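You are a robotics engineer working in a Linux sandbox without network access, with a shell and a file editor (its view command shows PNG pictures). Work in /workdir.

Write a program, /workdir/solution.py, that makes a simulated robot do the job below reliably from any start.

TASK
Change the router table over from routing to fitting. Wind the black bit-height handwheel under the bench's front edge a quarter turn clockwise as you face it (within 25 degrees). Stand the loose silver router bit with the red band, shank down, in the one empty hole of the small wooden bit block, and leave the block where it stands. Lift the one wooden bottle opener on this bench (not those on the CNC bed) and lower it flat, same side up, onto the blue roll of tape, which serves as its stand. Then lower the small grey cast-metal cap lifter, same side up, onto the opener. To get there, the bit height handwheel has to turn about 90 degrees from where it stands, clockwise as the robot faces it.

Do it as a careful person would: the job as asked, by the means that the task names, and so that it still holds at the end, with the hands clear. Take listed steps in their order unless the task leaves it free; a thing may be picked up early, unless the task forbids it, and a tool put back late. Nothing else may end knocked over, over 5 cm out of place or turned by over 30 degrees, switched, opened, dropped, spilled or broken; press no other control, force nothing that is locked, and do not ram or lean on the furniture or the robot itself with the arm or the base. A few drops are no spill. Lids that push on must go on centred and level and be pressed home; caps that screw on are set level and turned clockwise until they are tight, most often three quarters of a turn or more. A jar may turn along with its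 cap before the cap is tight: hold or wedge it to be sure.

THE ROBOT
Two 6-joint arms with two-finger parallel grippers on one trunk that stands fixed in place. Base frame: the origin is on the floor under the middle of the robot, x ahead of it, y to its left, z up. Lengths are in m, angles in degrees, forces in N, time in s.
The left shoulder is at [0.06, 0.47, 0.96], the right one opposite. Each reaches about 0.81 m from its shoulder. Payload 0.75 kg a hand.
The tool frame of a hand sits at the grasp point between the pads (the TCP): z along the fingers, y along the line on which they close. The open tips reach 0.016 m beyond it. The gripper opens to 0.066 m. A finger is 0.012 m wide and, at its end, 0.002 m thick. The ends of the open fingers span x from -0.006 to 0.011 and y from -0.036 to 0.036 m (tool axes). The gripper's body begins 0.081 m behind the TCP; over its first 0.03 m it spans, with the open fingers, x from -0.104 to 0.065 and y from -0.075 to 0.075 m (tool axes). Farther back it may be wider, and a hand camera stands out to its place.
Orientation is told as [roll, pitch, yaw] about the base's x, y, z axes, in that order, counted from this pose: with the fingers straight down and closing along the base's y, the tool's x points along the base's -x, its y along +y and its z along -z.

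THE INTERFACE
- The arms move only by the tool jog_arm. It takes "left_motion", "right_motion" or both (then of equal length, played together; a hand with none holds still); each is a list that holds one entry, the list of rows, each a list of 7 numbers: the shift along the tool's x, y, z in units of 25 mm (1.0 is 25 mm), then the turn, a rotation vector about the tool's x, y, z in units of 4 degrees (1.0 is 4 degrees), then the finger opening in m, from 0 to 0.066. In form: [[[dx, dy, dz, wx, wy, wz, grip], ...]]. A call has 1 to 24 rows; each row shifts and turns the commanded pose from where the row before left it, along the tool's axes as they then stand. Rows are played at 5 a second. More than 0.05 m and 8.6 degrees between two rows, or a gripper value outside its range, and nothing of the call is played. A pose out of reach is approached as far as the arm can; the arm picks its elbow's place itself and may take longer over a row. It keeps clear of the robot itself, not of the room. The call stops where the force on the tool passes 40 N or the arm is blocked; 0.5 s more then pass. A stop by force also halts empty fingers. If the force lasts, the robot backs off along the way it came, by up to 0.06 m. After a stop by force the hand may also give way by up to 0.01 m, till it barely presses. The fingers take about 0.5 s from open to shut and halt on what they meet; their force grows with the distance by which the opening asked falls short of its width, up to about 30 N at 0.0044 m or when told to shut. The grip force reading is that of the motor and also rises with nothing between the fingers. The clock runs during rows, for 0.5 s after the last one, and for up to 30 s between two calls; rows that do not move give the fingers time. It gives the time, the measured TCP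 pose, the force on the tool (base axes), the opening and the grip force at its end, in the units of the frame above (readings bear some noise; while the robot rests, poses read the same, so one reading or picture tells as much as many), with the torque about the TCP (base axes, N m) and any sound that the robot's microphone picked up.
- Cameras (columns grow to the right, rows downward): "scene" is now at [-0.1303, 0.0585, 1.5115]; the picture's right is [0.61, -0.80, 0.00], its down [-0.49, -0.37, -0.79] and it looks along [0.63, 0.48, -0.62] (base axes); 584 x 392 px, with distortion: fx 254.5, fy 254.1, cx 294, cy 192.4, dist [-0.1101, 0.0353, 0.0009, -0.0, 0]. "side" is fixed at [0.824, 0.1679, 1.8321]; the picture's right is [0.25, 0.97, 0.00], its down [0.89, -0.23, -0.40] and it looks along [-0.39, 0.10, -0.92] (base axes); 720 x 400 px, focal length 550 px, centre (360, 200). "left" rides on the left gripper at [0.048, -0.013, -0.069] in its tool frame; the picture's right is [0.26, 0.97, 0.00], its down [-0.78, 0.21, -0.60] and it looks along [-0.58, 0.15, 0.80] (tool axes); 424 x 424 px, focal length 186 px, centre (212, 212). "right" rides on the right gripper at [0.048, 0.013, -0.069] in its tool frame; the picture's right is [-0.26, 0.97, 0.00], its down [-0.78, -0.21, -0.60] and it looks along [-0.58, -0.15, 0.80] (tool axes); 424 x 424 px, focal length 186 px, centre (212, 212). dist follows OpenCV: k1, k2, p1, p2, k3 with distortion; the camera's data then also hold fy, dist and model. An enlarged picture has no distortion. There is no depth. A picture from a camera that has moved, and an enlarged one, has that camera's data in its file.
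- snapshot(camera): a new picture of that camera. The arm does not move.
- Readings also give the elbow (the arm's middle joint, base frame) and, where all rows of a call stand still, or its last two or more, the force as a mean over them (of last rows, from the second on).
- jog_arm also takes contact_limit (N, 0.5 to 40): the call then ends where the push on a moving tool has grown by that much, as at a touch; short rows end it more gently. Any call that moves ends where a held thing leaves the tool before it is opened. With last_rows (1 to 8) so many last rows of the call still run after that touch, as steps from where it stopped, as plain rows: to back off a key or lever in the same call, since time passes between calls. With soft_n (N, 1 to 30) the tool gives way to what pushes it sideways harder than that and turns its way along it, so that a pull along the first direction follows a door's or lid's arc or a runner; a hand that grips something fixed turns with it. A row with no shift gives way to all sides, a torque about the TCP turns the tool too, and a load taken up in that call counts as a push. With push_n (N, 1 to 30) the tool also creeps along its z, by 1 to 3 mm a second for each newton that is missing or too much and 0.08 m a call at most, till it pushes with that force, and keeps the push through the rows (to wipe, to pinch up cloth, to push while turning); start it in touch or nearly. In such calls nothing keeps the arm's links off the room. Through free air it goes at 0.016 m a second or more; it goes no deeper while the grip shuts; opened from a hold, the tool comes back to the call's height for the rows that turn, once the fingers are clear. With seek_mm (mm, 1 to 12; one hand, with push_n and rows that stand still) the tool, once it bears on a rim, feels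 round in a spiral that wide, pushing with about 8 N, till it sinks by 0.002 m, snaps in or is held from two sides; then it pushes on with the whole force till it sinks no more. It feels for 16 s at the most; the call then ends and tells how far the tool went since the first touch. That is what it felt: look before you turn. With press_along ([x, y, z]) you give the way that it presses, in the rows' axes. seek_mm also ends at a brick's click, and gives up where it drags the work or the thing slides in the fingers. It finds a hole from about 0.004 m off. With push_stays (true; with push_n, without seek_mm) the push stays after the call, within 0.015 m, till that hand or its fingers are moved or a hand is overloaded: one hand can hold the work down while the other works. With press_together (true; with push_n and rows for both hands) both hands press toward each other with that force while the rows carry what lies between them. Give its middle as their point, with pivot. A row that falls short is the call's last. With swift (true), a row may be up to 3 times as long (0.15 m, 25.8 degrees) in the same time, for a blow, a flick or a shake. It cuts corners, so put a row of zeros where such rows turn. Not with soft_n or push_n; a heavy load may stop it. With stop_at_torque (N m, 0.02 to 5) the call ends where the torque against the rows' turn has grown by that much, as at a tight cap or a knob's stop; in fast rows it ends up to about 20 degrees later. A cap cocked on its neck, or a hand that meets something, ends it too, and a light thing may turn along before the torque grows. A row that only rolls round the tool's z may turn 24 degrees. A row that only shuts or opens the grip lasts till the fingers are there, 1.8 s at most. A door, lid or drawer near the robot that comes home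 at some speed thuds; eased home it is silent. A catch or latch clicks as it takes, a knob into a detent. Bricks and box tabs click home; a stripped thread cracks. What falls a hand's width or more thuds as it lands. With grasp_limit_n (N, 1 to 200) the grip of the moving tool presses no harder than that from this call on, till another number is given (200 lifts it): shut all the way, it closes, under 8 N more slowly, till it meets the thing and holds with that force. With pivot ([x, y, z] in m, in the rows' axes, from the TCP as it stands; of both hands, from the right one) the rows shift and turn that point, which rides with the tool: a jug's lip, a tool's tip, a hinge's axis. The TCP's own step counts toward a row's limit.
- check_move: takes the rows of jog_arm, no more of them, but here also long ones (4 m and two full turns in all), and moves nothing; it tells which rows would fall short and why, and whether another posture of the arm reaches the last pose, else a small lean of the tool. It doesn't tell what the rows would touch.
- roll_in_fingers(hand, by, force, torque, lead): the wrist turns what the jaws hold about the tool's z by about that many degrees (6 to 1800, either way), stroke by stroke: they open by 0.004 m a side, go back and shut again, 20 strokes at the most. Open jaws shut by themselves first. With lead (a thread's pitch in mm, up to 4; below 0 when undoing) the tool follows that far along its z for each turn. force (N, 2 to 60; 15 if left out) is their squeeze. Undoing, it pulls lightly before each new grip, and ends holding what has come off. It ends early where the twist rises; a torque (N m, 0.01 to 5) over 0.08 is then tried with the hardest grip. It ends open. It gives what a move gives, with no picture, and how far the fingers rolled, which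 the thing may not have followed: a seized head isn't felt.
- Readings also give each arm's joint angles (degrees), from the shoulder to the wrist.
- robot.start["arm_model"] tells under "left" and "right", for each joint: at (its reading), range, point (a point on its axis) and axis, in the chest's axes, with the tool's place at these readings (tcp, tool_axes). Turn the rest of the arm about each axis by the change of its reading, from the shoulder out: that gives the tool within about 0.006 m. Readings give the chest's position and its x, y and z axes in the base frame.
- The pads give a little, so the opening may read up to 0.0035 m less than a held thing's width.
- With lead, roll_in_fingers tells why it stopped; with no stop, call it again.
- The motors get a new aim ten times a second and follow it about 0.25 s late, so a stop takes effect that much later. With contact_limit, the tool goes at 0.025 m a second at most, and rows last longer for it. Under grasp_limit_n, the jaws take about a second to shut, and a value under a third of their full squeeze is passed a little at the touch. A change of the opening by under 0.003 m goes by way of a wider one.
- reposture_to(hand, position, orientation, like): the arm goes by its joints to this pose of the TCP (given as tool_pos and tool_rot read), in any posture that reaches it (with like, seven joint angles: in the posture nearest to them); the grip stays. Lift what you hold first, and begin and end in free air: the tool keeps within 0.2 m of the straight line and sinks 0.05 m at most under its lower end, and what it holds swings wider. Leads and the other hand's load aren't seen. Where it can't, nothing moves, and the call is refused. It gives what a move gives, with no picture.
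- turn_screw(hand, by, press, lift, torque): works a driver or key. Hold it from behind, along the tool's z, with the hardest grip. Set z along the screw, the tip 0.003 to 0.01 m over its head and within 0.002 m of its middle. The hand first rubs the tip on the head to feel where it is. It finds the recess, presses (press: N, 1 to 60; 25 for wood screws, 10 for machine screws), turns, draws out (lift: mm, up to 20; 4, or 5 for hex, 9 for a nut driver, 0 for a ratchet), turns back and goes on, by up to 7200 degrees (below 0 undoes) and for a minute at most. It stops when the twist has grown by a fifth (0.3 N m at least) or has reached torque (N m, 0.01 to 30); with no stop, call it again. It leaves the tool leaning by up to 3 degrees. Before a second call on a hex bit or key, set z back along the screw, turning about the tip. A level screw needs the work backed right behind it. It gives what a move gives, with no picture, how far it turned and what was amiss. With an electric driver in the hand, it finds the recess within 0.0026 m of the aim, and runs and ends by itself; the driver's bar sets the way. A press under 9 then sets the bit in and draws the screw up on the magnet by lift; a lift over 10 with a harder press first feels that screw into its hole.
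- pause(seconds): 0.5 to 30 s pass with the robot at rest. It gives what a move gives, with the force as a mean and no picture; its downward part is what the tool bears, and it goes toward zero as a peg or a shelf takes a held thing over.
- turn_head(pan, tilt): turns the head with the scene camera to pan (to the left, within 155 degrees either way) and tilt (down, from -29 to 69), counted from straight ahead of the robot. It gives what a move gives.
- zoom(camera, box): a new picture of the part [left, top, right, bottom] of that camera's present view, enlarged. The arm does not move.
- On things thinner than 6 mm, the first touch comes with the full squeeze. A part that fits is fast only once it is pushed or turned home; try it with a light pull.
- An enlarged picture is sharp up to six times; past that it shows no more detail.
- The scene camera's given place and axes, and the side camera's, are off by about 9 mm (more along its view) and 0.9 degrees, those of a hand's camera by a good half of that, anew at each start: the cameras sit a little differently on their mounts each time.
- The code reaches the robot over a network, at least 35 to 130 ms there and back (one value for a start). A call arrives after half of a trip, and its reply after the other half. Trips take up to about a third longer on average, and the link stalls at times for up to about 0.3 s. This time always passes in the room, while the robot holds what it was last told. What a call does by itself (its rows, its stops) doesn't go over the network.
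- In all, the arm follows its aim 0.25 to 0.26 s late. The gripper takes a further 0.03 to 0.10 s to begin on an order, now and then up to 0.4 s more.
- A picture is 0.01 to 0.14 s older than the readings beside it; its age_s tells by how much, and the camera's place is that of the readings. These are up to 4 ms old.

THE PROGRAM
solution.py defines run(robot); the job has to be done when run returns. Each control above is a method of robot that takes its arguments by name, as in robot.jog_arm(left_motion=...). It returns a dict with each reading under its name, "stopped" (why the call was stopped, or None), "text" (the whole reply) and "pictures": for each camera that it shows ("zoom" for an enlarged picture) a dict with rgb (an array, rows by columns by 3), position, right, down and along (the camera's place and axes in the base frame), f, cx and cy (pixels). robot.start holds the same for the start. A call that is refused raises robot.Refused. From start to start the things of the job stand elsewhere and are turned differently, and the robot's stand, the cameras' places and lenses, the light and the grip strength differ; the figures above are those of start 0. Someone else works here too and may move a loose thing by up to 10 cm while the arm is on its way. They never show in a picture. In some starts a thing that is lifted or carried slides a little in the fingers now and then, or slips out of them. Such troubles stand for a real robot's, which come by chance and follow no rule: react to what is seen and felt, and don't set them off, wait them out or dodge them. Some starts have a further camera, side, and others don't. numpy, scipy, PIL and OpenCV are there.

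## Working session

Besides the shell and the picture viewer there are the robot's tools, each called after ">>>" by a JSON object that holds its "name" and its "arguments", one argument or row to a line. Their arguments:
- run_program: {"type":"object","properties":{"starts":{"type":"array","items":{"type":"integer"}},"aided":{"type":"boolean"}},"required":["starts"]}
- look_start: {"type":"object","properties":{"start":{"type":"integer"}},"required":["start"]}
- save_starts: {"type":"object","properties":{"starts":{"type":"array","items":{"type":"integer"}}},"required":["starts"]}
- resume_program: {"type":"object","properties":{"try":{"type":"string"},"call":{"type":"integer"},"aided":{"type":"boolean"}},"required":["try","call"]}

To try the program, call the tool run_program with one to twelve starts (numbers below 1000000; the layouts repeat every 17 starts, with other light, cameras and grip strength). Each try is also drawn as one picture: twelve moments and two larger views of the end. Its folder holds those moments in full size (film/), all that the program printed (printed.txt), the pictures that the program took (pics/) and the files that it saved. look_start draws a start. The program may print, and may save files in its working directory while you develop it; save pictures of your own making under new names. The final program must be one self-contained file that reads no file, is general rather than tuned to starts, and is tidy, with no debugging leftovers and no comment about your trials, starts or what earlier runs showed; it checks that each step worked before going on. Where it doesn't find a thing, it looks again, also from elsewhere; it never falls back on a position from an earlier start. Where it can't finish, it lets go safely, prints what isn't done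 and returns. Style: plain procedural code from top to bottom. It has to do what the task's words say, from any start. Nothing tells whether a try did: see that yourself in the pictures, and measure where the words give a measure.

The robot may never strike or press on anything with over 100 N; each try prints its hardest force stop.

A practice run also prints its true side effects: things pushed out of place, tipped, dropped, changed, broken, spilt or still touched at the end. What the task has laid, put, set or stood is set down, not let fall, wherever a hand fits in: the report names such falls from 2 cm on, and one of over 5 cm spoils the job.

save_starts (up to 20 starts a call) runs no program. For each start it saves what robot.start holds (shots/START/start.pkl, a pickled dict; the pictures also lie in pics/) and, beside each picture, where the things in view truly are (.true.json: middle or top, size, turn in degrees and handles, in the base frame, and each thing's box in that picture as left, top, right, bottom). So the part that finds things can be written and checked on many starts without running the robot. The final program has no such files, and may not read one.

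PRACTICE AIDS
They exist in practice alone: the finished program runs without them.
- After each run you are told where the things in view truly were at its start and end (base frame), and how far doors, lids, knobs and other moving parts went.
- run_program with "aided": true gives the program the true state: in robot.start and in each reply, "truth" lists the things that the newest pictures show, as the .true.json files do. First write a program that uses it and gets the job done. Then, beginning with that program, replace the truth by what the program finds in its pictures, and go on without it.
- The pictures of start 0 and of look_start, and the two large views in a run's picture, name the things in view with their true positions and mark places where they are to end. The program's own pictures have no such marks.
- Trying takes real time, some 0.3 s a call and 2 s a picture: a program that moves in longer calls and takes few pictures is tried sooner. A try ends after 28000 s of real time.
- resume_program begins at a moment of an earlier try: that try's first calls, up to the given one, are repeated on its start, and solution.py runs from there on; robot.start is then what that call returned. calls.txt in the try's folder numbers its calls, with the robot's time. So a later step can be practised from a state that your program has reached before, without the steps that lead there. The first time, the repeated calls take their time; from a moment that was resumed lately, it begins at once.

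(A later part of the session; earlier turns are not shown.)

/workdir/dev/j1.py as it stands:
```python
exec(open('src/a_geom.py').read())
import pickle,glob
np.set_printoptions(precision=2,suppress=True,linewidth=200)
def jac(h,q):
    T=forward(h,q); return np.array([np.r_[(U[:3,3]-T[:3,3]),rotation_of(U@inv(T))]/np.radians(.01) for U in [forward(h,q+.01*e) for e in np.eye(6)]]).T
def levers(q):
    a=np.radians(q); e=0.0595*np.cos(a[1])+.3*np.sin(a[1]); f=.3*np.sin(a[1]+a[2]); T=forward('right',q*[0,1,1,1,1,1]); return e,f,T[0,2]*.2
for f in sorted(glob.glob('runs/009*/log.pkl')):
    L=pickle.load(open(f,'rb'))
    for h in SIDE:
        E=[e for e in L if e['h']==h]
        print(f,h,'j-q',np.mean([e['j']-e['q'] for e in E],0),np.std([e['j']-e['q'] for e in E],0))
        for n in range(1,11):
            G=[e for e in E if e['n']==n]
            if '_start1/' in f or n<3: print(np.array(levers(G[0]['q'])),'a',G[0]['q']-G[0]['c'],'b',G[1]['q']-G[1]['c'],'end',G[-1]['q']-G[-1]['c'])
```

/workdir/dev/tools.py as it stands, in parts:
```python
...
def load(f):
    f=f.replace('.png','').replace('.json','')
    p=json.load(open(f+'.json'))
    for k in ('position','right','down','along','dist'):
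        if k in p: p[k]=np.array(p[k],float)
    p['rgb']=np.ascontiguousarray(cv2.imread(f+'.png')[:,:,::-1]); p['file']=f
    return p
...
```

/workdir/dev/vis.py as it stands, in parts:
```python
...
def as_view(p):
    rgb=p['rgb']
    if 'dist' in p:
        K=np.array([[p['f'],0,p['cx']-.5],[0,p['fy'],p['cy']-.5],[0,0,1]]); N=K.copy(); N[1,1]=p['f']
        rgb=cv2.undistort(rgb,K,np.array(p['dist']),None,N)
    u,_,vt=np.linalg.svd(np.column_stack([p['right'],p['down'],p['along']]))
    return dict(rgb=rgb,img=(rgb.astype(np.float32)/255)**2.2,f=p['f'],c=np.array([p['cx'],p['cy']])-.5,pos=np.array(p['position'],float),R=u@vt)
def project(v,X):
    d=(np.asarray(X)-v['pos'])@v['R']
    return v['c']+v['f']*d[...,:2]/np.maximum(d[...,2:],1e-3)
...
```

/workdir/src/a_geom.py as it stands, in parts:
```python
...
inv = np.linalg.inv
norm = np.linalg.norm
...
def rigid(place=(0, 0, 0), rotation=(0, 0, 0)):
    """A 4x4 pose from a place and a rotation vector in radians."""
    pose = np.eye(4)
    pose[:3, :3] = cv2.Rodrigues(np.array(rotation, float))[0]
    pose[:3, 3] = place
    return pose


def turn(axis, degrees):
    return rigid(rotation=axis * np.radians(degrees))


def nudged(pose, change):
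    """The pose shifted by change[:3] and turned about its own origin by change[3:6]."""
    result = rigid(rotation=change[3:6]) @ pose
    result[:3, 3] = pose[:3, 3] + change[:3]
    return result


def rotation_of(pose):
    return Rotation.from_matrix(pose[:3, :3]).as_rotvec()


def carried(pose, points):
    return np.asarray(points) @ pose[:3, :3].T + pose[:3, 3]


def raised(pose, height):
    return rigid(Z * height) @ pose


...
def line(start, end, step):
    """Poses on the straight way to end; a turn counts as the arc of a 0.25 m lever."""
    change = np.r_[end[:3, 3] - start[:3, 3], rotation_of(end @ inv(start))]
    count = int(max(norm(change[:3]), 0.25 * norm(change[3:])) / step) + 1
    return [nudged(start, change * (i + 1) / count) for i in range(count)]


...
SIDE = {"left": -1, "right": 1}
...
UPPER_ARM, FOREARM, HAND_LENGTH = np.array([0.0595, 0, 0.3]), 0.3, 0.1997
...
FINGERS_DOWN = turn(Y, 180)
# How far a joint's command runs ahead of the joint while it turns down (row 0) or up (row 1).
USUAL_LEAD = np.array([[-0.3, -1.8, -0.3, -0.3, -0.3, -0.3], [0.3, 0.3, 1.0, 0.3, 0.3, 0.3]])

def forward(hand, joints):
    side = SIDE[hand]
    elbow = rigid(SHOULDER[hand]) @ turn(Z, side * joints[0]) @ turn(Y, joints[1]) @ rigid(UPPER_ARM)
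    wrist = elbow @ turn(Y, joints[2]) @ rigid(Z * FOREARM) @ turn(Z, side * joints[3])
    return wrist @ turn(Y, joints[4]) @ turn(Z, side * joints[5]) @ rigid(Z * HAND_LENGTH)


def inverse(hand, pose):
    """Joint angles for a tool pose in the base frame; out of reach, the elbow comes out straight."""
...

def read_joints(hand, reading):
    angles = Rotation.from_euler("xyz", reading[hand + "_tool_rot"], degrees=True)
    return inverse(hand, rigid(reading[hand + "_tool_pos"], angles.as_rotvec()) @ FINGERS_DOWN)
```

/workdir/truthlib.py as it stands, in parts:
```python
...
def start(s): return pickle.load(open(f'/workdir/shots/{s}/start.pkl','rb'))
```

```bash
cd /workdir; cat > dev/j2.py <<'E'
exec(open('dev/j1.py').read().split("for f in sorted")[0])
S=[]
for f in sorted(glob.glob('runs/009*/log.pkl')):
    L=pickle.load(open(f,'rb'))
    for h in SIDE:
        for n in range(1,11):
            G=[e for e in L if e['n']==n and e['h']==h]
            for e in G: e['tau']=jac(h,e['q']).T@np.r_[e['F'],e['M']]; e['d']=e['c']-e['q']
            S.append(G)
tau=np.array([[e['tau'] for e in G] for G in S]); d=np.array([[e['d'] for e in G] for G in S]); t=np.array([[e['t'] for e in G] for G in S]); lev=np.array([levers(G[0]['q']) for G in S])
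print('t',t[0]-t[0,2])
for j in range(6):
    print('joint',j,'tau mean',tau[:,:,j].mean(0),'sd',tau[:,:,j].std(0))
    dd=d[:,:,j]-d[:,-1:,j]; print('     d-dend',dd.mean(0),'sd',dd.std(0))
    w=d[:,1,j]-d[:,0,j]; A=np.c_[np.ones(len(w)),lev[:,0],lev[:,2]]; c=np.linalg.lstsq(A,w,rcond=None)[0]; print('     width',c,(w-A@c).std(), w.reshape(6,10).mean(1))
    for k in (0,1,7):
        w=d[:,k,j]; c=np.linalg.lstsq(A,w,rcond=None)[0]; print('     lead',k,c,(w-A@c).std(),end='')
        w=tau[:,k,j]; c=np.linalg.lstsq(A,w,rcond=None)[0]; print('     tau',k,c,(w-A@c).std())
for G in S[:20]:
    e=G[-1]; A,B=forward(e['h'],e['c']),forward(e['h'],e['q']); print((B[:3,3]-A[:3,3])*1e3,np.degrees(rotation_of(B@inv(A))),e['F'])
E
python3 dev/j2.py
```

```text
t [-3.4 -1.6  0.   2.5  7.  15.6 32.1 62.7]
joint 0 tau mean [ 0.21 -0.24 -0.38 -0.38 -0.32 -0.23 -0.13 -0.07] sd [0.2  0.13 0.59 0.58 0.5  0.41 0.3  0.18]
     d-dend [-0.05  0.16  0.09  0.07  0.05  0.03  0.01  0.  ] sd [0.28 0.14 0.09 0.08 0.06 0.05 0.03 0.  ]
     width [ 0.17  0.76 -0.23] 0.2871557912381774 [0.24 0.24 0.29 0.13 0.02 0.37]
     lead 0 [-0.1  -0.14  0.03] 0.21550259433622643     tau 0 [ 0.27 -0.37 -0.54] 0.2017700903983627
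     lead 1 [ 0.08  0.63 -0.2 ] 0.18470084507233187     tau 1 [-0.27  0.47 -0.18] 0.12241149404847029
     lead 7 [-0.04  0.36 -0.61] 0.16979635422286224     tau 7 [-0.08  0.44 -0.32] 0.1711412839088322
joint 1 tau mean [-2.26  3.33  1.15  0.98  0.86  0.7   0.52  0.29] sd [0.53 0.7  0.85 0.72 0.58 0.39 0.3  0.17]
     d-dend [ 0.81 -0.99 -0.52 -0.47 -0.41 -0.31 -0.17  0.  ] sd [0.23 0.35 0.21 0.19 0.17 0.13 0.08 0.  ]
     width [-1.39 -3.97 -1.8 ] 0.26550676756015495 [-1.51 -1.78 -1.91 -1.92 -1.7  -1.97]
     lead 0 [ 0.02 -1.85  0.49] 0.21202531142137482     tau 0 [-1.73 -4.76 -2.79] 0.34214220006215557
     lead 1 [-1.37 -5.82 -1.31] 0.2381082310697045     tau 1 [2.29 7.   8.48] 0.32028282130576785
     lead 7 [-0.65 -2.45 -1.04] 0.16418785168418076     tau 7 [ 0.35 -1.31  0.79] 0.11526658457179445
joint 2 tau mean [-2.34  2.66 -0.3  -0.46 -0.52 -0.53 -0.41 -0.28] sd [0.51 0.52 1.87 1.59 1.24 0.75 0.44 0.16]
     d-dend [ 0.3  -0.43 -0.08 -0.07 -0.04 -0.03  0.01  0.  ] sd [0.35 0.33 0.24 0.2  0.15 0.12 0.07 0.  ]
     width [-0.98  1.28  2.47] 0.3658809799448011 [-0.89 -0.69 -0.78 -0.97 -0.51 -0.55]
     lead 0 [ 0.16 -0.27 -2.06] 0.2840764698111723     tau 0 [-2.15 -0.66 -2.31] 0.49986290687311014
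     lead 1 [-0.82  1.01  0.41] 0.31050236063011     tau 1 [2.17 0.47 7.6 ] 0.4320540716245365
     lead 7 [-0.34 -0.17  1.06] 0.2902216335024905     tau 7 [-0.44  0.44  2.09] 0.13547983004231373
joint 3 tau mean [ 0.28 -0.39 -0.13 -0.12 -0.09 -0.07 -0.04 -0.01] sd [0.37 0.53 0.24 0.19 0.13 0.07 0.05 0.03]
     d-dend [-0.29  0.09  0.03  0.02  0.02  0.02  0.01  0.  ] sd [0.32 0.27 0.15 0.15 0.14 0.12 0.07 0.  ]
     width [0.28 0.2  1.31] 0.30435841277696735 [0.33 0.29 0.35 0.47 0.46 0.34]
     lead 0 [-0.14 -0.36  0.03] 0.28245549936327424     tau 0 [ 0.26 -0.49  0.92] 0.3676668892856218
     lead 1 [ 0.14 -0.17  1.34] 0.29574086806581007     tau 1 [-0.34  0.54 -1.57] 0.5283435756535569
     lead 7 [ 0.12 -0.48  0.7 ] 0.22995713967424902     tau 7 [-0.02  0.12  0.04] 0.025662444235156106
joint 4 tau mean [-0.25 -0.05 -0.67 -0.7  -0.73 -0.69 -0.55 -0.35] sd [0.31 0.36 1.01 0.87 0.72 0.48 0.29 0.14]
     d-dend [-0.18  0.14 -0.08 -0.05 -0.04 -0.02 -0.03  0.  ] sd [0.3  0.3  0.19 0.16 0.14 0.12 0.07 0.  ]
     width [ 0.45 -1.33 -0.59] 0.30182450397671357 [0.39 0.29 0.17 0.37 0.34 0.34]
     lead 0 [-0.25  0.29 -0.09] 0.23063256453677886     tau 0 [-0.02 -1.72 -1.71] 0.2662343639549051
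     lead 1 [ 0.2  -1.05 -0.68] 0.23091155629196408     tau 1 [-0.39  1.48  3.83] 0.31044856439919566
     lead 7 [ 0.   -0.19 -0.83] 0.2695283360149102     tau 7 [-0.52  0.89  1.7 ] 0.10641243677170634
joint 5 tau mean [ 0.07 -0.07 -0.03 -0.03 -0.02 -0.02 -0.01 -0.01] sd [0.03 0.04 0.05 0.04 0.04 0.03 0.02 0.02]
     d-dend [-0.05  0.11  0.03  0.04  0.03  0.02  0.01  0.  ] sd [0.4  0.32 0.12 0.13 0.11 0.1  0.07 0.  ]
     width [ 0.28  0.14 -2.18] 0.42900241503872383 [ 0.21  0.2   0.34  0.07 -0.08  0.19]
     lead 0 [-0.09 -0.01  0.69] 0.3007715902651713     tau 0 [0.05 0.   0.4 ] 0.030216598254801316
     lead 1 [ 0.18  0.13 -1.49] 0.31966858020209815     tau 1 [-0.06  0.16 -0.39] 0.031510343394235134
     lead 7 [ 0.06  0.56 -1.7 ] 0.24035113190698723     tau 7 [-0.02  0.03  0.04] 0.022530206164586612
[-0.29  0.28 -8.6 ] [ 0.3   1.05 -0.13] [2.5, -0.21, -1.06]
[-0.06  0.57 -5.04] [ 0.56  0.76 -0.06] [2.47, -0.14, -0.49]
[-1.23  0.28 -6.62] [ 0.1   0.87 -0.03] [2.57, 0.08, -0.41]
[-0.03  0.23 -9.23] [0.49 1.17 0.05] [1.85, -1.09, -0.52]
[ 1.03 -0.38 -9.86] [0.17 1.41 0.01] [1.43, -0.27, -0.09]
[-0.38 -0.39 -9.32] [ 0.47  1.2  -0.2 ] [2.21, -0.67, -0.25]
[ 0.08  0.23 -7.06] [0.43 0.69 0.05] [2.64, -0.69, -0.94]
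[ 0.58  0.24 -7.5 ] [ 0.53  1.04 -0.17] [2.34, -1.08, -0.14]
[  1.36  -0.03 -11.22] [ 0.08  1.18 -0.03] [1.87, 0.01, 0.15]
[-0.5   0.89 -7.98] [ 0.34  1.09 -0.06] [2.46, -0.6, -0.43]
[-0.06  0.34 -8.11] [-0.54  0.99  0.25] [2.5, 0.93, 0.06]
[  0.59   0.34 -12.19] [-0.6   1.57  0.21] [1.09, 0.05, -0.03]
[ -0.23   0.04 -11.06] [-0.67  1.46  0.22] [1.45, 0.61, -0.07]
[  1.14   0.79 -13.58] [-0.68  1.17 -0.15] [0.83, 0.61, -0.08]
[  1.18  -0.06 -19.02] [-0.89  1.31 -0.14] [1.02, 0.48, -0.04]
[ 0.19 -0.21 -5.58] [-0.71  0.75  0.04] [2.36, 0.54, -0.63]
[ 0.38  0.33 -6.98] [-0.43  1.18  0.19] [2.12, 0.41, -0.15]
[ 0.13  0.29 -8.97] [-0.79  1.23 -0.2 ] [1.53, 0.75, -0.39]
[-0.48 -0.   -4.26] [-0.66  0.86 -0.2 ] [1.63, 1.43, -0.45]
[ 0.47 -0.71 -9.85] [-0.45  1.43  0.15] [1.95, 0.23, -0.07]
```

```bash
cd /workdir; python3 - <<'E'
s=open('src/a_geom.py').read()
a=s.index("# How far a joint's command"); b=s.index("def forward")
s=s[:a]+"\n\n"+s[b:]
s=s[:s.index("def read_joints")].rstrip()+"\n"
open('src/a_geom.py','w').write(s)
E
cat > src/b_motion.py <<'E'


def new_arm(robot, hand):
    """All that is known of an arm. 'errors' are six joint offsets and a shift and turn of its foot."""
    angles = Rotation.from_euler("xyz", robot.start[hand + "_tool_rot"], degrees=True)
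    joints = inverse(hand, rigid(robot.start[hand + "_tool_pos"], angles.as_rotvec()) @ FINGERS_DOWN)
    return dict(robot=robot, hand=hand, base=np.eye(4), joints=joints, command=joints, trim=np.zeros(6),
                grip=OPEN, width=robot.start[hand + "_grip_width"], errors=np.zeros(12))


def true_pose(arm, joints, errors):
    """The tool's pose in the bench frame when its joints read these angles."""
    return nudged(arm["base"], errors[6:]) @ forward(arm["hand"], joints + errors[:6])


def tool_pose(arm):
    return true_pose(arm, arm["joints"], arm["errors"])


def joints_for(arm, pose):
    return inverse(arm["hand"], inv(nudged(arm["base"], arm["errors"][6:])) @ pose) - arm["errors"][:6]


def take_reading(arm, reading, aim):
    """The read position is far steadier than the read orientation, so the wrist is taken to be at its aim."""
    hand, joints = arm["hand"], np.array(aim, float)
    for _ in range(3):
        place = forward(hand, joints)[:3, 3]
        slopes = np.array([forward(hand, joints + 0.01 * e)[:3, 3] - place for e in np.eye(6)[:3]]).T / 0.01
        joints[:3] += np.linalg.lstsq(slopes, reading[hand + "_tool_pos"] - place, rcond=0.02)[0]
    arm.update(joints=joints, width=reading[hand + "_grip_width"], reading=reading)


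# ---------------------------------------------------------------- moving

OPEN = 0.066
ROW_TIME = 0.2
CREEP_TIME = np.array([8, 35, 8, 8, 8, 8])


def with_lead(arm, joints, speed):
    """The command that makes the soft joints pass these angles at this speed, against sag and friction."""
    lever = carried(turn(Y, joints[1]), UPPER_ARM)[0]
    sag = np.array([0, 0.6 + 2.6 * lever, 0.28, 0, 0.1, 0])
    rising = np.array([0.1, 0.5 + 0.7 * lever, 0.28, 0.12, 0.12, 0.1])
    falling = np.array([0.1, 0.75 + 3.1 * lever, 0.36, 0.12, 0.12, 0.1])
    return joints - sag + arm["trim"] + np.clip(speed * CREEP_TIME, -falling, rising)


def play(arm, commands, **options):
    """Sends joint commands as rows and gives the last reading."""
    hand, rows = arm["hand"], []
    last = forward(hand, arm["command"])
    for command in commands:
        for pose in line(last, forward(hand, command), 0.036):
            step = inv(last) @ pose
            rows.append(np.r_[step[:3, 3] / 0.025, np.degrees(rotation_of(step)) / 4, arm["grip"]].tolist())
            last = pose
    for first in range(0, len(rows), 24):
        reading = arm["robot"].jog_arm(**{hand + "_motion": [rows[first:first + 24]]}, **options)
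        if reading["stopped"]:
            print("STOP", reading["stopped"])
            break
    arm["command"] = commands[-1]
    return reading


def follow(arm, path):
    """Leads the joints along the path, a row to a step, and leaves them at rest without strain."""
    path = np.vstack([arm["joints"], path])
    speeds = np.diff(path, axis=0) / ROW_TIME * (len(path) - 1) / (len(path) + 3)
    commands = [with_lead(arm, joints, speed) for joints, speed in zip(path, [speeds[0], *speeds])]
    reading = play(arm, commands + commands[-1:] * 3 + [with_lead(arm, path[-1], 0)])
    take_reading(arm, reading, path[-1])


def move(arm, pose, step=0.025, within=0.003):
    """Goes straight to the pose and corrects what the joints fall short; tells whether it got there."""
    aim = joints_for(arm, pose)
    for _ in range(5):
        follow(arm, [joints_for(arm, between) for between in line(tool_pose(arm), pose, step)])
        LOG.append((tool_pose(arm)[:3, 3] - pose[:3, 3])*1e3)
        arm["trim"] = np.clip(arm["trim"] + 0.6 * (aim - arm["joints"]), -1, 1)
        if norm(tool_pose(arm)[:3, 3] - pose[:3, 3]) < within:
            return True
    return False
E
cat > dev/e8.py <<'E'
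np.set_printoptions(precision=1,suppress=True,linewidth=200)
LOG=[]
def run(robot):
    arm=new_arm(robot,'right'); l=new_arm(robot,'left')
    follow(l,np.linspace(l['joints'],[-30,-20,100,0,100,0],20)[1:])
    T=rigid([0.58,-0.25,0.95])@turn(Y,-50)@FINGERS_DOWN
    rng=np.random.default_rng(0)
    def goto(T,**k):
        LOG.clear(); move(arm,T,**k); print(*LOG,np.round(arm['trim'][:3]*10,1))
    goto(T,within=0.0002)
    for k in range(12):
        T=rigid(rng.normal(size=3)*([.04,.04,.01] if k<3 else 0.004 if k<6 else 0.001))@T; goto(T,within=0.0002)
        if k%3==0:
            r=robot.pause(seconds=3); take_reading(arm,r,arm['joints']); print('  pause',(tool_pose(arm)[:3,3]-T[:3,3])*1e3)
    for k in range(8):
        T=raised(T,-0.003); goto(T,step=0.001,within=1)
E
cat src/a_geom.py src/b_motion.py dev/e8.py > solution.py
```

```text
(no output)
```

>>> {"name": "run_program", "arguments": {
  "starts": [2],
  "aided": true
}}

```text
start 2: the program ran to its end; ended at 157 s after 78 calls; force stops 0; side effects: none; picture: runs/010_start2/film.png
truly, at the start (base frame, m): bit height handwheel middle [0.425, -0.31, 0.749], turned to -0.0 degrees (shut 0.0, open 360.0); straight bit middle [0.522, -0.008, 0.834], turned 90.0 degrees; fourth bit hole top [0.57, -0.126, 0.838], turned 0.0 degrees; rounded bottle opener middle [0.486, 0.281, 0.839], turned 85.0 degrees; masking tape middle [0.641, 0.19, 0.842], turned 3.0 degrees; cast cap lifter middle [0.517, 0.082, 0.841], turned 169.0 degrees; ball-nose bit middle [0.57, -0.102, 0.871], turned 0.0 degrees; v-groove bit middle [0.57, -0.078, 0.869], turned 0.0 degrees; end mill middle [0.57, -0.054, 0.871], turned 0.0 degrees; bit block middle [0.57, -0.09, 0.845], turned -90.0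 degrees
truly, at the end (base frame, m): bit height handwheel middle [0.425, -0.31, 0.749], turned to -0.0 degrees (shut 0.0, open 360.0); straight bit middle [0.522, -0.008, 0.834], turned 90.0 degrees; fourth bit hole top [0.57, -0.126, 0.838], turned 0.0 degrees; rounded bottle opener middle [0.486, 0.281, 0.839], turned 85.0 degrees; masking tape middle [0.641, 0.19, 0.842], turned 3.0 degrees; cast cap lifter middle [0.517, 0.082, 0.841], turned 169.0 degrees; v-groove bit middle [0.57, -0.078, 0.869], turned 0.0 degrees; bit block middle [0.57, -0.09, 0.845], turned -90.0 degrees; guide bearing middle [0.825, -0.07, 0.84], turned to 0.0 degrees (shut 0.0, open 360.0); round-over bit middle [0.825, -0.07, 0.826], turned to 0.0 degrees (shut 0.0, open 360.0); infeed featherboard knob middle [0.916, -0.22, 0.918], turned to 0.0 degrees (shut 0.0, open 180.0); infeed featherboard middle [0.938, -0.219, 0.907], slid to 0.0 (shut 0.0, open 0.022); router fence middle [0.965, -0.07, 0.869], slid to 0.0 (shut 0.0, open 0.113); router switch middle [0.869, -0.55, 0.887], turned to -0.0 degrees (shut 0.0, open 30.0); outfeed featherboard knob middle [0.916, 0.08, 0.918], turned to 0.0 degrees (shut 0.0, open 180.0)
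truly, parts that move: bit height handwheel turns from 0 (shut) to 360 (open) degrees: -0 at the start, -0 to -0 on the way, -0 at the end; round-over bit turns from 0 (shut) to 360 (open) degrees: 0 at the start, 0 to 0 on the way, 0 at the end; infeed featherboard knob turns from 0 (shut) to 180 (open) degrees: 0 at the start, 0 to 0 on the way, 0 at the end; infeed featherboard slides from 0 (shut) to 22 (open) mm: 0 at the start, 0 to 0 on the way, 0 at the end; router switch turns from 0 (shut) to 30 (open) degrees: -0 at the start, -0 to -0 on the way, -0 at the end; router fence slides from 0 (shut) to 113 (open) mm: 0 at the start, 0 to 0 on the way, 0 at the end; outfeed featherboard knob turns from 0 (shut) to 180 (open) degrees: 0 at the start, 0 to 0 on the way, 0 at the end; guide bearing turns from 0 (shut) to 360 (open) degrees: 0 at the start, 0 to 0 on the way, 0 at the end
[-0.7  1.5 12.1] [0.4 0.2 4.2] [-0.2 -0.7  0.6] [-0.4  0.3  0.6] [1.2 0.  1.4] [-0.6  9.8  0.8]
[ 0.9 -0.1 -1.7] [ 0.8  0.7 -1.6] [-0.7 -0.  -1.6] [0.4 0.1 0.2] [ 0.3 -0.3  0.5] [-0.3  5.7  2.9]
  pause [ 0.3 -0.2  0.7]
[ 0.8  1.5 -0.8] [-1.2 -0.1 -2.5] [0.5 0.  1.2] [-1.6  0.2 -1.7] [-0.8 -0.2 -0.9] [-1.8  4.5  0.6]
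[ 2.  -1.4  6.1] [ 0.1 -1.1  3.4] [-0.4  0.5  1.1] [0.5 0.9 1.3] [0.  0.  0.2] [-0.7  9.5  3.1]
[ 0.2  0.6 -6. ] [-0.2 -0.1 -2.1] [ 0.1  0.2 -0.2] [-0.2 -0.5 -0.6] [-0.2  0.1  0.2] [-1.   4.6  3. ]
  pause [-0.   0.2  0.6]
[ 1.3 -0.8  0.2] [-0.5 -0.8  0.4] [-0.7  1.   0.9] [ 0.3 -1.3  1.7] [-0.  -0.3  1.5] [0.2 8.  2. ]
[1.6 1.2 0.1] [-1.7 -0.7 -3.6] [0.6 0.2 0.4] [-0.6  1.2  0.2] [-0.1  1.7  0.4] [-1.6  5.4  3.8]
[-0.1  0.2  0.7] [-0.8  0.2 -0.4] [-0.2 -1.  -0.2] [-0.3 -1.5 -0.2] [-0.3  0.5  0.7] [-1.4  8.   0.7]
  pause [0.2 0.9 1.4]
[ 0.4 -0.   2. ] [ 0.4 -0.6  0.7] [ 0.3  0.5 -0.9] [ 0.5  0.4 -0.5] [ 0.5 -0.1 -0.2] [-0.8  6.4  3.7]
[-0.5 -0.4  0.3] [0.1 0.2 1. ] [-0.4 -1.1 -0.3] [-0.1  0.9  0.2] [ 0.4 -0.5 -0.3] [-0.5  7.7  2.7]
[ 0.2  0.3 -1.4] [-0.2  0.3 -1.7] [ 0.9 -0.3 -0.3] [-0.7  0.1 -1.7] [-0.3  0.1 -1. ] [-0.6  3.9  3.3]
  pause [-0.2  0.3 -0.6]
[-0.3  0.3  0.3] [0.1 0.3 0.6] [-0.  -0.4  0.3] [ 0.2 -0.3  0.6] [-0.2 -0.2  0.4] [-0.5  5.6  2.4]
[ 0.  -0.   1.3] [-0.3  0.1  0.8] [ 0.4 -0.3  2. ] [0.3 0.9 1.9] [ 0.5  0.1 -0.9] [-0.5  7.5  3.9]
[0.1 0.1 0.6] [-0.5  7.8  4. ]
[-0.3  0.5 -0.8] [-0.8  7.4  3.9]
[ 0.5 -0.7  2.5] [-0.3  8.7  4.1]
[-0.8  0.1 -0.2] [-0.5  9.2  3.1]
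[-0.3  1.1 -1.1] [-1.2  8.5  3.3]
[ 0.2 -0.6  0.4] [-0.8  8.7  3.2]
[ 0.7 -0.1  0.8] [-0.5  8.7  4.1]
[-1.3  0.4 -1.4] [-1.   8.8  2.7]
```

```bash
cd /workdir; cat runs/010*/printed.txt
```

```text
[-0.7  1.5 12.1] [0.4 0.2 4.2] [-0.2 -0.7  0.6] [-0.4  0.3  0.6] [1.2 0.  1.4] [-0.6  9.8  0.8]
[ 0.9 -0.1 -1.7] [ 0.8  0.7 -1.6] [-0.7 -0.  -1.6] [0.4 0.1 0.2] [ 0.3 -0.3  0.5] [-0.3  5.7  2.9]
  pause [ 0.3 -0.2  0.7]
[ 0.8  1.5 -0.8] [-1.2 -0.1 -2.5] [0.5 0.  1.2] [-1.6  0.2 -1.7] [-0.8 -0.2 -0.9] [-1.8  4.5  0.6]
[ 2.  -1.4  6.1] [ 0.1 -1.1  3.4] [-0.4  0.5  1.1] [0.5 0.9 1.3] [0.  0.  0.2] [-0.7  9.5  3.1]
[ 0.2  0.6 -6. ] [-0.2 -0.1 -2.1] [ 0.1  0.2 -0.2] [-0.2 -0.5 -0.6] [-0.2  0.1  0.2] [-1.   4.6  3. ]
  pause [-0.   0.2  0.6]
[ 1.3 -0.8  0.2] [-0.5 -0.8  0.4] [-0.7  1.   0.9] [ 0.3 -1.3  1.7] [-0.  -0.3  1.5] [0.2 8.  2. ]
[1.6 1.2 0.1] [-1.7 -0.7 -3.6] [0.6 0.2 0.4] [-0.6  1.2  0.2] [-0.1  1.7  0.4] [-1.6  5.4  3.8]
[-0.1  0.2  0.7] [-0.8  0.2 -0.4] [-0.2 -1.  -0.2] [-0.3 -1.5 -0.2] [-0.3  0.5  0.7] [-1.4  8.   0.7]
  pause [0.2 0.9 1.4]
[ 0.4 -0.   2. ] [ 0.4 -0.6  0.7] [ 0.3  0.5 -0.9] [ 0.5  0.4 -0.5] [ 0.5 -0.1 -0.2] [-0.8  6.4  3.7]
[-0.5 -0.4  0.3] [0.1 0.2 1. ] [-0.4 -1.1 -0.3] [-0.1  0.9  0.2] [ 0.4 -0.5 -0.3] [-0.5  7.7  2.7]
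[ 0.2  0.3 -1.4] [-0.2  0.3 -1.7] [ 0.9 -0.3 -0.3] [-0.7  0.1 -1.7] [-0.3  0.1 -1. ] [-0.6  3.9  3.3]
  pause [-0.2  0.3 -0.6]
[-0.3  0.3  0.3] [0.1 0.3 0.6] [-0.  -0.4  0.3] [ 0.2 -0.3  0.6] [-0.2 -0.2  0.4] [-0.5  5.6  2.4]
[ 0.  -0.   1.3] [-0.3  0.1  0.8] [ 0.4 -0.3  2. ] [0.3 0.9 1.9] [ 0.5  0.1 -0.9] [-0.5  7.5  3.9]
[0.1 0.1 0.6] [-0.5  7.8  4. ]
[-0.3  0.5 -0.8] [-0.8  7.4  3.9]
[ 0.5 -0.7  2.5] [-0.3  8.7  4.1]
[-0.8  0.1 -0.2] [-0.5  9.2  3.1]
[-0.3  1.1 -1.1] [-1.2  8.5  3.3]
[ 0.2 -0.6  0.4] [-0.8  8.7  3.2]
[ 0.7 -0.1  0.8] [-0.5  8.7  4.1]
[-1.3  0.4 -1.4] [-1.   8.8  2.7]
```

```bash
cd /workdir; cat > dev/e9.py <<'E'
np.set_printoptions(precision=2,suppress=True,linewidth=200)
LOG=[]
def run(robot):
    arm=new_arm(robot,'right'); l=new_arm(robot,'left')
    follow(l,np.linspace(l['joints'],[-30,-20,100,0,100,0],20)[1:])
    T=rigid([0.58,-0.25,0.95])@turn(Y,-50)@FINGERS_DOWN
    r=robot.reposture_to(hand='right',position=T[:3,3].tolist(),orientation=[0,-50,0],like=robot.start['right_joint angles'])
    q0=joints_for(arm,T); arm['command']=q0; take_reading(arm,r,q0)
    M=rigid([.0477,.0125,-.069],[-0.4484,-0.583,1.7588])
    def note(tag):
        p=robot.snapshot(camera='right')['pictures']['right']; C=np.eye(4); u,_,vt=np.linalg.svd(np.c_[p['right'],p['down'],p['along']]); C[:3,:3]=u@vt; C[:3,3]=p['position']; C=C@inv(M)
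        r=arm['reading']; R=rigid(r['right_tool_pos'],Rotation.from_euler('xyz',r['right_tool_rot'],degrees=True).as_rotvec())@FINGERS_DOWN
        print(tag,r['time_s'],'read',(R[:3,3]-T[:3,3])*1e3,np.degrees(rotation_of(R@inv(T))),'pic',(C[:3,3]-T[:3,3])*1e3,np.degrees(rotation_of(C@inv(T))))
        return C
    note('rep'); follow(arm,[q0]); note('f')
    for i in range(3):
        take_reading(arm,play(arm,[arm['command']]),q0); note('zero')
    for i in range(6):
        c=arm['command']; take_reading(arm,play(arm,[c+0.05,c]),q0); C=note('tiny')
    for i in range(10):
        take_reading(arm,{**arm['reading'],'right_tool_pos':C[:3,3]},q0); arm['trim']+=0.5*(q0-arm['joints'])
        follow(arm,[q0]); C=note('servo')
E
cat src/a_geom.py src/b_motion.py dev/e9.py > solution.py
```

```text
(no output)
```

>>> {"name": "run_program", "arguments": {
  "starts": [2],
  "aided": true
}}

```text
start 2: the program ran to its end; ended at 36 s after 43 calls; force stops 0; side effects: none; picture: runs/011_start2/film.png
truly, at the start (base frame, m): bit height handwheel middle [0.425, -0.31, 0.749], turned to -0.0 degrees (shut 0.0, open 360.0); straight bit middle [0.522, -0.008, 0.834], turned 90.0 degrees; fourth bit hole top [0.57, -0.126, 0.838], turned 0.0 degrees; rounded bottle opener middle [0.486, 0.281, 0.839], turned 85.0 degrees; masking tape middle [0.641, 0.19, 0.842], turned 3.0 degrees; cast cap lifter middle [0.517, 0.082, 0.841], turned 169.0 degrees; ball-nose bit middle [0.57, -0.102, 0.871], turned 0.0 degrees; v-groove bit middle [0.57, -0.078, 0.869], turned 0.0 degrees; end mill middle [0.57, -0.054, 0.871], turned 0.0 degrees; bit block middle [0.57, -0.09, 0.845], turned -90.0 degrees
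truly, at the end (base frame, m): bit height handwheel middle [0.425, -0.31, 0.749], turned to -0.0 degrees (shut 0.0, open 360.0); straight bit middle [0.522, -0.008, 0.834], turned 90.0 degrees; fourth bit hole top [0.57, -0.126, 0.838], turned 0.0 degrees; rounded bottle opener middle [0.486, 0.281, 0.839], turned 85.0 degrees; masking tape middle [0.641, 0.19, 0.842], turned 3.0 degrees; cast cap lifter middle [0.517, 0.082, 0.841], turned 169.0 degrees; v-groove bit middle [0.57, -0.078, 0.869], turned 0.0 degrees; bit block middle [0.57, -0.09, 0.845], turned -90.0 degrees; guide bearing middle [0.825, -0.07, 0.84], turned to 0.0 degrees (shut 0.0, open 360.0); round-over bit middle [0.825, -0.07, 0.826], turned to 0.0 degrees (shut 0.0, open 360.0); infeed featherboard knob middle [0.916, -0.22, 0.918], turned to 0.0 degrees (shut 0.0, open 180.0); infeed featherboard middle [0.938, -0.219, 0.907], slid to 0.0 (shut 0.0, open 0.022); router switch middle [0.869, -0.55, 0.887], turned to -0.0 degrees (shut 0.0, open 30.0); router fence middle [0.965, -0.07, 0.869], slid to 0.0 (shut 0.0, open 0.113)
truly, parts that move: bit height handwheel turns from 0 (shut) to 360 (open) degrees: -0 at the start, -0 to -0 on the way, -0 at the end; round-over bit turns from 0 (shut) to 360 (open) degrees: 0 at the start, 0 to 0 on the way, 0 at the end; infeed featherboard knob turns from 0 (shut) to 180 (open) degrees: 0 at the start, 0 to 0 on the way, 0 at the end; infeed featherboard slides from 0 (shut) to 22 (open) mm: 0 at the start, 0 to 0 on the way, 0 at the end; router switch turns from 0 (shut) to 30 (open) degrees: -0 at the start, -0 to -0 on the way, -0 at the end; router fence slides from 0 (shut) to 113 (open) mm: 0 at the start, 0 to 0 on the way, 0 at the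 end; guide bearing turns from 0 (shut) to 360 (open) degrees: 0 at the start, 0 to 0 on the way, 0 at the end
rep 7.3 read [-0.4  0.5 -1.4] [-0.13  0.3  -0.05] pic [-0.43  0.17 -1.37] [-0.14  0.19 -0.08]
f 9.1 read [ 0.2 -0.3 -1.3] [-0.06  0.   -0.18] pic [ 0.49 -0.56 -1.33] [-0.04  0.02 -0.11]
zero 9.9 read [ 0.2 -0.4 -1.2] [-0.06 -0.   -0.08] pic [ 0.5  -0.65 -1.3 ] [-0.06  0.   -0.09]
zero 10.7 read [ 0.1 -0.4 -1.3] [-0.06 -0.   -0.08] pic [ 0.5  -0.64 -1.41] [-0.07  0.01 -0.09]
zero 11.4 read [ 0.1 -0.4 -1.2] [-0.06 -0.   -0.08] pic [ 0.5  -0.64 -1.3 ] [-0.06  0.   -0.09]
tiny 12.4 read [ 0.3 -0.5 -1. ] [-0.  -0.1 -0.1] pic [ 0.49 -0.63 -1.3 ] [-0.01 -0.07 -0.16]
tiny 13.5 read [-1.1 -0.3 -2.4] [-0.06  0.5  -0.18] pic [-0.7  -0.56 -2.49] [-0.02  0.53 -0.17]
tiny 14.5 read [-0.9 -0.2 -2.1] [ 0.   0.5 -0.2] pic [-0.5  -0.51 -2.19] [ 0.02  0.46 -0.22]
tiny 15.4 read [-0.9 -0.1 -2. ] [ 0.   0.5 -0.2] pic [-0.5  -0.39 -2.13] [ 0.02  0.49 -0.2 ]
tiny 16.5 read [-0.6  0.  -1.6] [ 0.07  0.4  -0.22] pic [-0.39 -0.54 -1.93] [ 0.07  0.41 -0.24]
tiny 17.5 read [-0.5  0.  -1.5] [ 0.   0.4 -0.3] pic [-0.39 -0.52 -1.82] [ 0.07  0.4  -0.22]
servo 19.4 read [1.4 1.9 1.2] [ 0.32 -0.3  -0.02] pic [1.37 1.2  1.29] [ 0.32 -0.33  0.04]
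servo 21.2 read [-0.5 -0.3 -1.6] [-0.  -0.1 -0.1] pic [-0.1  -0.89 -1.59] [ 0.06 -0.09 -0.14]
servo 23.0 read [-0.1  0.8  0.3] [ 0.32 -0.   -0.22] pic [-0.04  0.54  0.07] [ 0.31 -0.03 -0.28]
servo 24.8 read [-1.   0.7 -0.4] [ 0.13  0.2  -0.15] pic [-0.53  0.49 -0.89] [ 0.18  0.23 -0.09]
servo 26.6 read [ 0.  -0.1  0.4] [ 0.32  0.1  -0.32] pic [ 0.44 -0.51  0.17] [ 0.35  0.03 -0.32]
servo 28.4 read [-0.3  0.1  0.4] [0.  0.1 0. ] pic [ 0.11 -0.42  0.1 ] [ 0.03  0.05 -0.02]
servo 30.2 read [-0.1  0.1  0.6] [ 0.13 -0.   -0.15] pic [ 0.49 -0.21  0.09] [ 0.14 -0.03 -0.16]
servo 32.0 read [ 0.  -0.1  0.8] [ 0.26 -0.1  -0.29] pic [ 0.37 -0.42  0.75] [ 0.32 -0.16 -0.32]
servo 33.9 read [-1.1  0.6 -0.7] [0.06 0.3  0.08] pic [-0.8  0.2 -1.1] [0.16 0.25 0.06]
servo 35.7 read [0.  0.1 1. ] [ 0.19 -0.2  -0.07] pic [ 0.22 -0.26  0.74] [ 0.19 -0.2  -0.13]
```

```bash
cd /workdir; head -8 runs/011*/printed.txt
```

```text
rep 7.3 read [-0.4  0.5 -1.4] [-0.13  0.3  -0.05] pic [-0.43  0.17 -1.37] [-0.14  0.19 -0.08]
f 9.1 read [ 0.2 -0.3 -1.3] [-0.06  0.   -0.18] pic [ 0.49 -0.56 -1.33] [-0.04  0.02 -0.11]
zero 9.9 read [ 0.2 -0.4 -1.2] [-0.06 -0.   -0.08] pic [ 0.5  -0.65 -1.3 ] [-0.06  0.   -0.09]
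zero 10.7 read [ 0.1 -0.4 -1.3] [-0.06 -0.   -0.08] pic [ 0.5  -0.64 -1.41] [-0.07  0.01 -0.09]
zero 11.4 read [ 0.1 -0.4 -1.2] [-0.06 -0.   -0.08] pic [ 0.5  -0.64 -1.3 ] [-0.06  0.   -0.09]
tiny 12.4 read [ 0.3 -0.5 -1. ] [-0.  -0.1 -0.1] pic [ 0.49 -0.63 -1.3 ] [-0.01 -0.07 -0.16]
tiny 13.5 read [-1.1 -0.3 -2.4] [-0.06  0.5  -0.18] pic [-0.7  -0.56 -2.49] [-0.02  0.53 -0.17]
tiny 14.5 read [-0.9 -0.2 -2.1] [ 0.   0.5 -0.2] pic [-0.5  -0.51 -2.19] [ 0.02  0.46 -0.22]
```

```bash
cd /workdir; cat > dev/t2.py <<'E'
from h1 import *
fs=sorted(glob.glob('runs/011_start2/pics/*right.png'))[1:]
P0=load(fs[0]); g0=cv2.cvtColor(P0['rgb'],cv2.COLOR_RGB2GRAY); v0=as_view(P0)
m=np.zeros_like(g0); m[260:]=255
pts=cv2.goodFeaturesToTrack(g0,200,0.02,5,mask=m)
for f in fs:
    p=load(f); v=as_view(p); g=cv2.cvtColor(p['rgb'],cv2.COLOR_RGB2GRAY)
    q,st,_=cv2.calcOpticalFlowPyrLK(g0,g,pts,None)
    ray=np.c_[(pts[:,0]-v0['c'])/v0['f'],np.ones(len(pts))]@v0['R'].T; Xw=v0['pos']+ray*np.minimum((0.83-v0['pos'][2])/ray[:,2:],0.45)
    print(np.median(q[:,0]-pts[:,0],0),np.median(project(v,Xw)-pts[:,0],0),p.get('age_s'))
E
python3 dev/t2.py
```

```text
[0. 0.] [ 25300.5878 -34342.1389] 0.033
[ 0.3262 -0.2951] [ 25339.5275 -34313.8108] 0.052
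[ 0.2498 -0.4538] [ 25385.6133 -34289.748 ] 0.027
[ 0.2557 -0.3553] [ 25395.9928 -34270.8451] 0.049
[ 0.2202 -0.4368] [ 25394.6216 -34289.3051] 0.047
[ 0.5716 -0.6397] [ 25282.758  -34254.1649] 0.045
[0.861  0.8604] [ 25213.6308 -34522.742 ] 0.053
[0.7685 0.9766] [ 25126.4173 -34539.1527] 0.041
[0.6796 1.0483] [ 25120.3938 -34571.8796] 0.038
[0.8774 0.7327] [ 25065.6276 -34586.7364] 0.056
[0.7619 0.7015] [ 25085.8851 -34595.8802] 0.054
[-0.1576 -0.5901] [ 24984.9369 -34644.6033] 0.027
[ 0.4682 -0.4022] [ 25358.9214 -34248.3732] 0.056
[ 1.1619 -0.2243] [ 24701.5116 -34713.9606] 0.052
[0.5433 0.5289] [ 25034.3044 -34687.4676] 0.048
[1.4069 0.0283] [ 24778.4407 -34860.7918] 0.044
[ 0.0664 -0.4155] [ 25359.6072 -34655.7634] 0.04
[ 0.6291 -0.5425] [ 25067.9333 -34651.749 ] 0.047
[ 1.2007 -0.8771] [ 24796.0708 -34760.5166] 0.043
[-0.2042  0.5454] [ 25315.6909 -34671.5238] 0.025
[ 0.5211 -0.8085] [ 25113.2528 -34666.0127] 0.031
```

```bash
cd /workdir; cat > dev/e10.py <<'E'
np.set_printoptions(precision=2,suppress=True,linewidth=200)
LOG=[]
def run(robot):
    arm=new_arm(robot,'right'); l=new_arm(robot,'left'); out=open('out.txt','w')
    follow(l,np.linspace(l['joints'],[-30,-20,100,0,100,0],20)[1:])
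    T=rigid([0.6,-0.47,1.0])@turn(Y,-45)@FINGERS_DOWN
    r=robot.reposture_to(hand='right',position=T[:3,3].tolist(),orientation=[0,-45,0],like=robot.start['right_joint angles'])
    f=lambda a,k:' '.join(k%x for x in a)
    def note(tag,r):
        R=rigid(r['right_tool_pos'],Rotation.from_euler('xyz',r['right_tool_rot'],degrees=True).as_rotvec())@FINGERS_DOWN
        print(tag,'%5.1f'%r['time_s'],f((R[:3,3]-T[:3,3])*1e3,'%5.1f'),'|',f(np.degrees(rotation_of(R@inv(T))),'%5.1f'),'|',f(np.delete(r['right_joint angles'],2),'%5.1f'),'|',f(r['right_ft_force'],'%5.1f'),f(r['right_moment'],'%5.2f'),file=out)
    def jog(rows): return robot.jog_arm(right_motion=[[[*(T[:3,:3].T@np.array(d[:3])/25).tolist(),*[x/4 for x in d[3:]],0.066] for d in rows]])
    note('r',r); note('p',robot.pause(seconds=10))
    for i in range(12): note('A',jog([[0,0,-.1,0,0,0]]))
    for s in (1,3,10): note('p',robot.pause(seconds=s))
    for i in range(12): note('B',jog([[0,0,-1,0,0,0]]))
    for s in (1,3,10): note('p',robot.pause(seconds=s))
    for i in range(8): note('C',jog([[0,0,-.1,0,0,0]]*10))
    for s in (1,3,10): note('p',robot.pause(seconds=s))
    for i in range(8): note('D',jog([[0,0,0,0,0.05*(-1)**i,0]]))
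    for i in range(8): note('E',jog([[0,0,3*(-1)**i,0,0,0]]))
    out.close()
E
cat src/a_geom.py src/b_motion.py dev/e10.py > solution.py
```

```text
(no output)
```

>>> {"name": "run_program", "arguments": {
  "starts": [0],
  "aided": true
}}

```text
start 0: the program ran to its end; ended at 121 s after 60 calls; force stops 0; side effects: none; picture: runs/012_start0/film.png
truly, at the start (base frame, m): bit height handwheel middle [0.475, 0.04, 0.749], turned to -0.0 degrees (shut 0.0, open 360.0); straight bit middle [0.572, 0.342, 0.834], turned 90.0 degrees; fourth bit hole top [0.62, 0.224, 0.838], turned 0.0 degrees; rounded bottle opener middle [0.55, 0.61, 0.839], turned -90.0 degrees; masking tape middle [0.691, 0.545, 0.842], turned -90.0 degrees; cast cap lifter middle [0.583, 0.406, 0.841], turned 103.0 degrees; end mill middle [0.62, 0.296, 0.871], turned 0.0 degrees; v-groove bit middle [0.62, 0.272, 0.869], turned 0.0 degrees; ball-nose bit middle [0.62, 0.248, 0.871], turned 0.0 degrees; bit block middle [0.62, 0.26, 0.845], turned -90.0 degrees
truly, at the end (base frame, m): bit height handwheel middle [0.475, 0.04, 0.749], turned to -0.0 degrees (shut 0.0, open 360.0); straight bit middle [0.572, 0.342, 0.834], turned 90.0 degrees; fourth bit hole top [0.62, 0.224, 0.838], turned 0.0 degrees; rounded bottle opener middle [0.55, 0.61, 0.839], turned -90.0 degrees; masking tape middle [0.691, 0.545, 0.842], turned -90.0 degrees; cast cap lifter middle [0.583, 0.406, 0.841], turned 103.0 degrees; battery latch middle [0.875, -0.477, 0.921], turned to 0.0 degrees (shut 0.0, open 60.0); hand brush middle [0.832, -0.58, 0.869], turned -90.0 degrees; battery pack middle [0.875, -0.439, 0.935], turned -90.0 degrees; orbital sander middle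 [0.875, -0.393, 0.903], turned -90.0 degrees; sander switch middle [0.868, -0.313, 0.943], slid to 0.0 (shut 0.0, open 0.014); sander pad middle [0.875, -0.355, 0.837], turned to -0.0 degrees (shut 0.0, open 360.0); jog down key middle [0.96, -0.639, 0.871], slid to -0.0 (shut 0.0, open 0.003); jog left key middle [0.992, -0.571, 0.871], slid to -0.0 (shut 0.0, open 0.003); usb lead middle [1.029, -0.427, 0.959]; router switch middle [0.919, -0.2, 0.887], turned to -0.0 degrees (shut 0.0, open 30.0)
truly, parts that move: bit height handwheel turns from 0 (shut) to 360 (open) degrees: -0 at the start, -0 to -0 on the way, -0 at the end; sander switch slides from 0 (shut) to 14 (open) mm: 0 at the start, 0 to 0 on the way, 0 at the end; sander pad turns from 0 (shut) to 360 (open) degrees: -0 at the start, -0 to -0 on the way, -0 at the end; router switch turns from 0 (shut) to 30 (open) degrees: -0 at the start, -0 to -0 on the way, -0 at the end; battery latch turns from 0 (shut) to 60 (open) degrees: 0 at the start, 0 to 0 on the way, 0 at the end; jog down key slides from 0 (shut) to 3 (open) mm: -0 at the start, -0 to -0 on the way, -0 at the end; jog left key slides from 0 (shut) to 3 (open) mm: -0 at the start, -0 to -0 on the way, -0 at the end
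```

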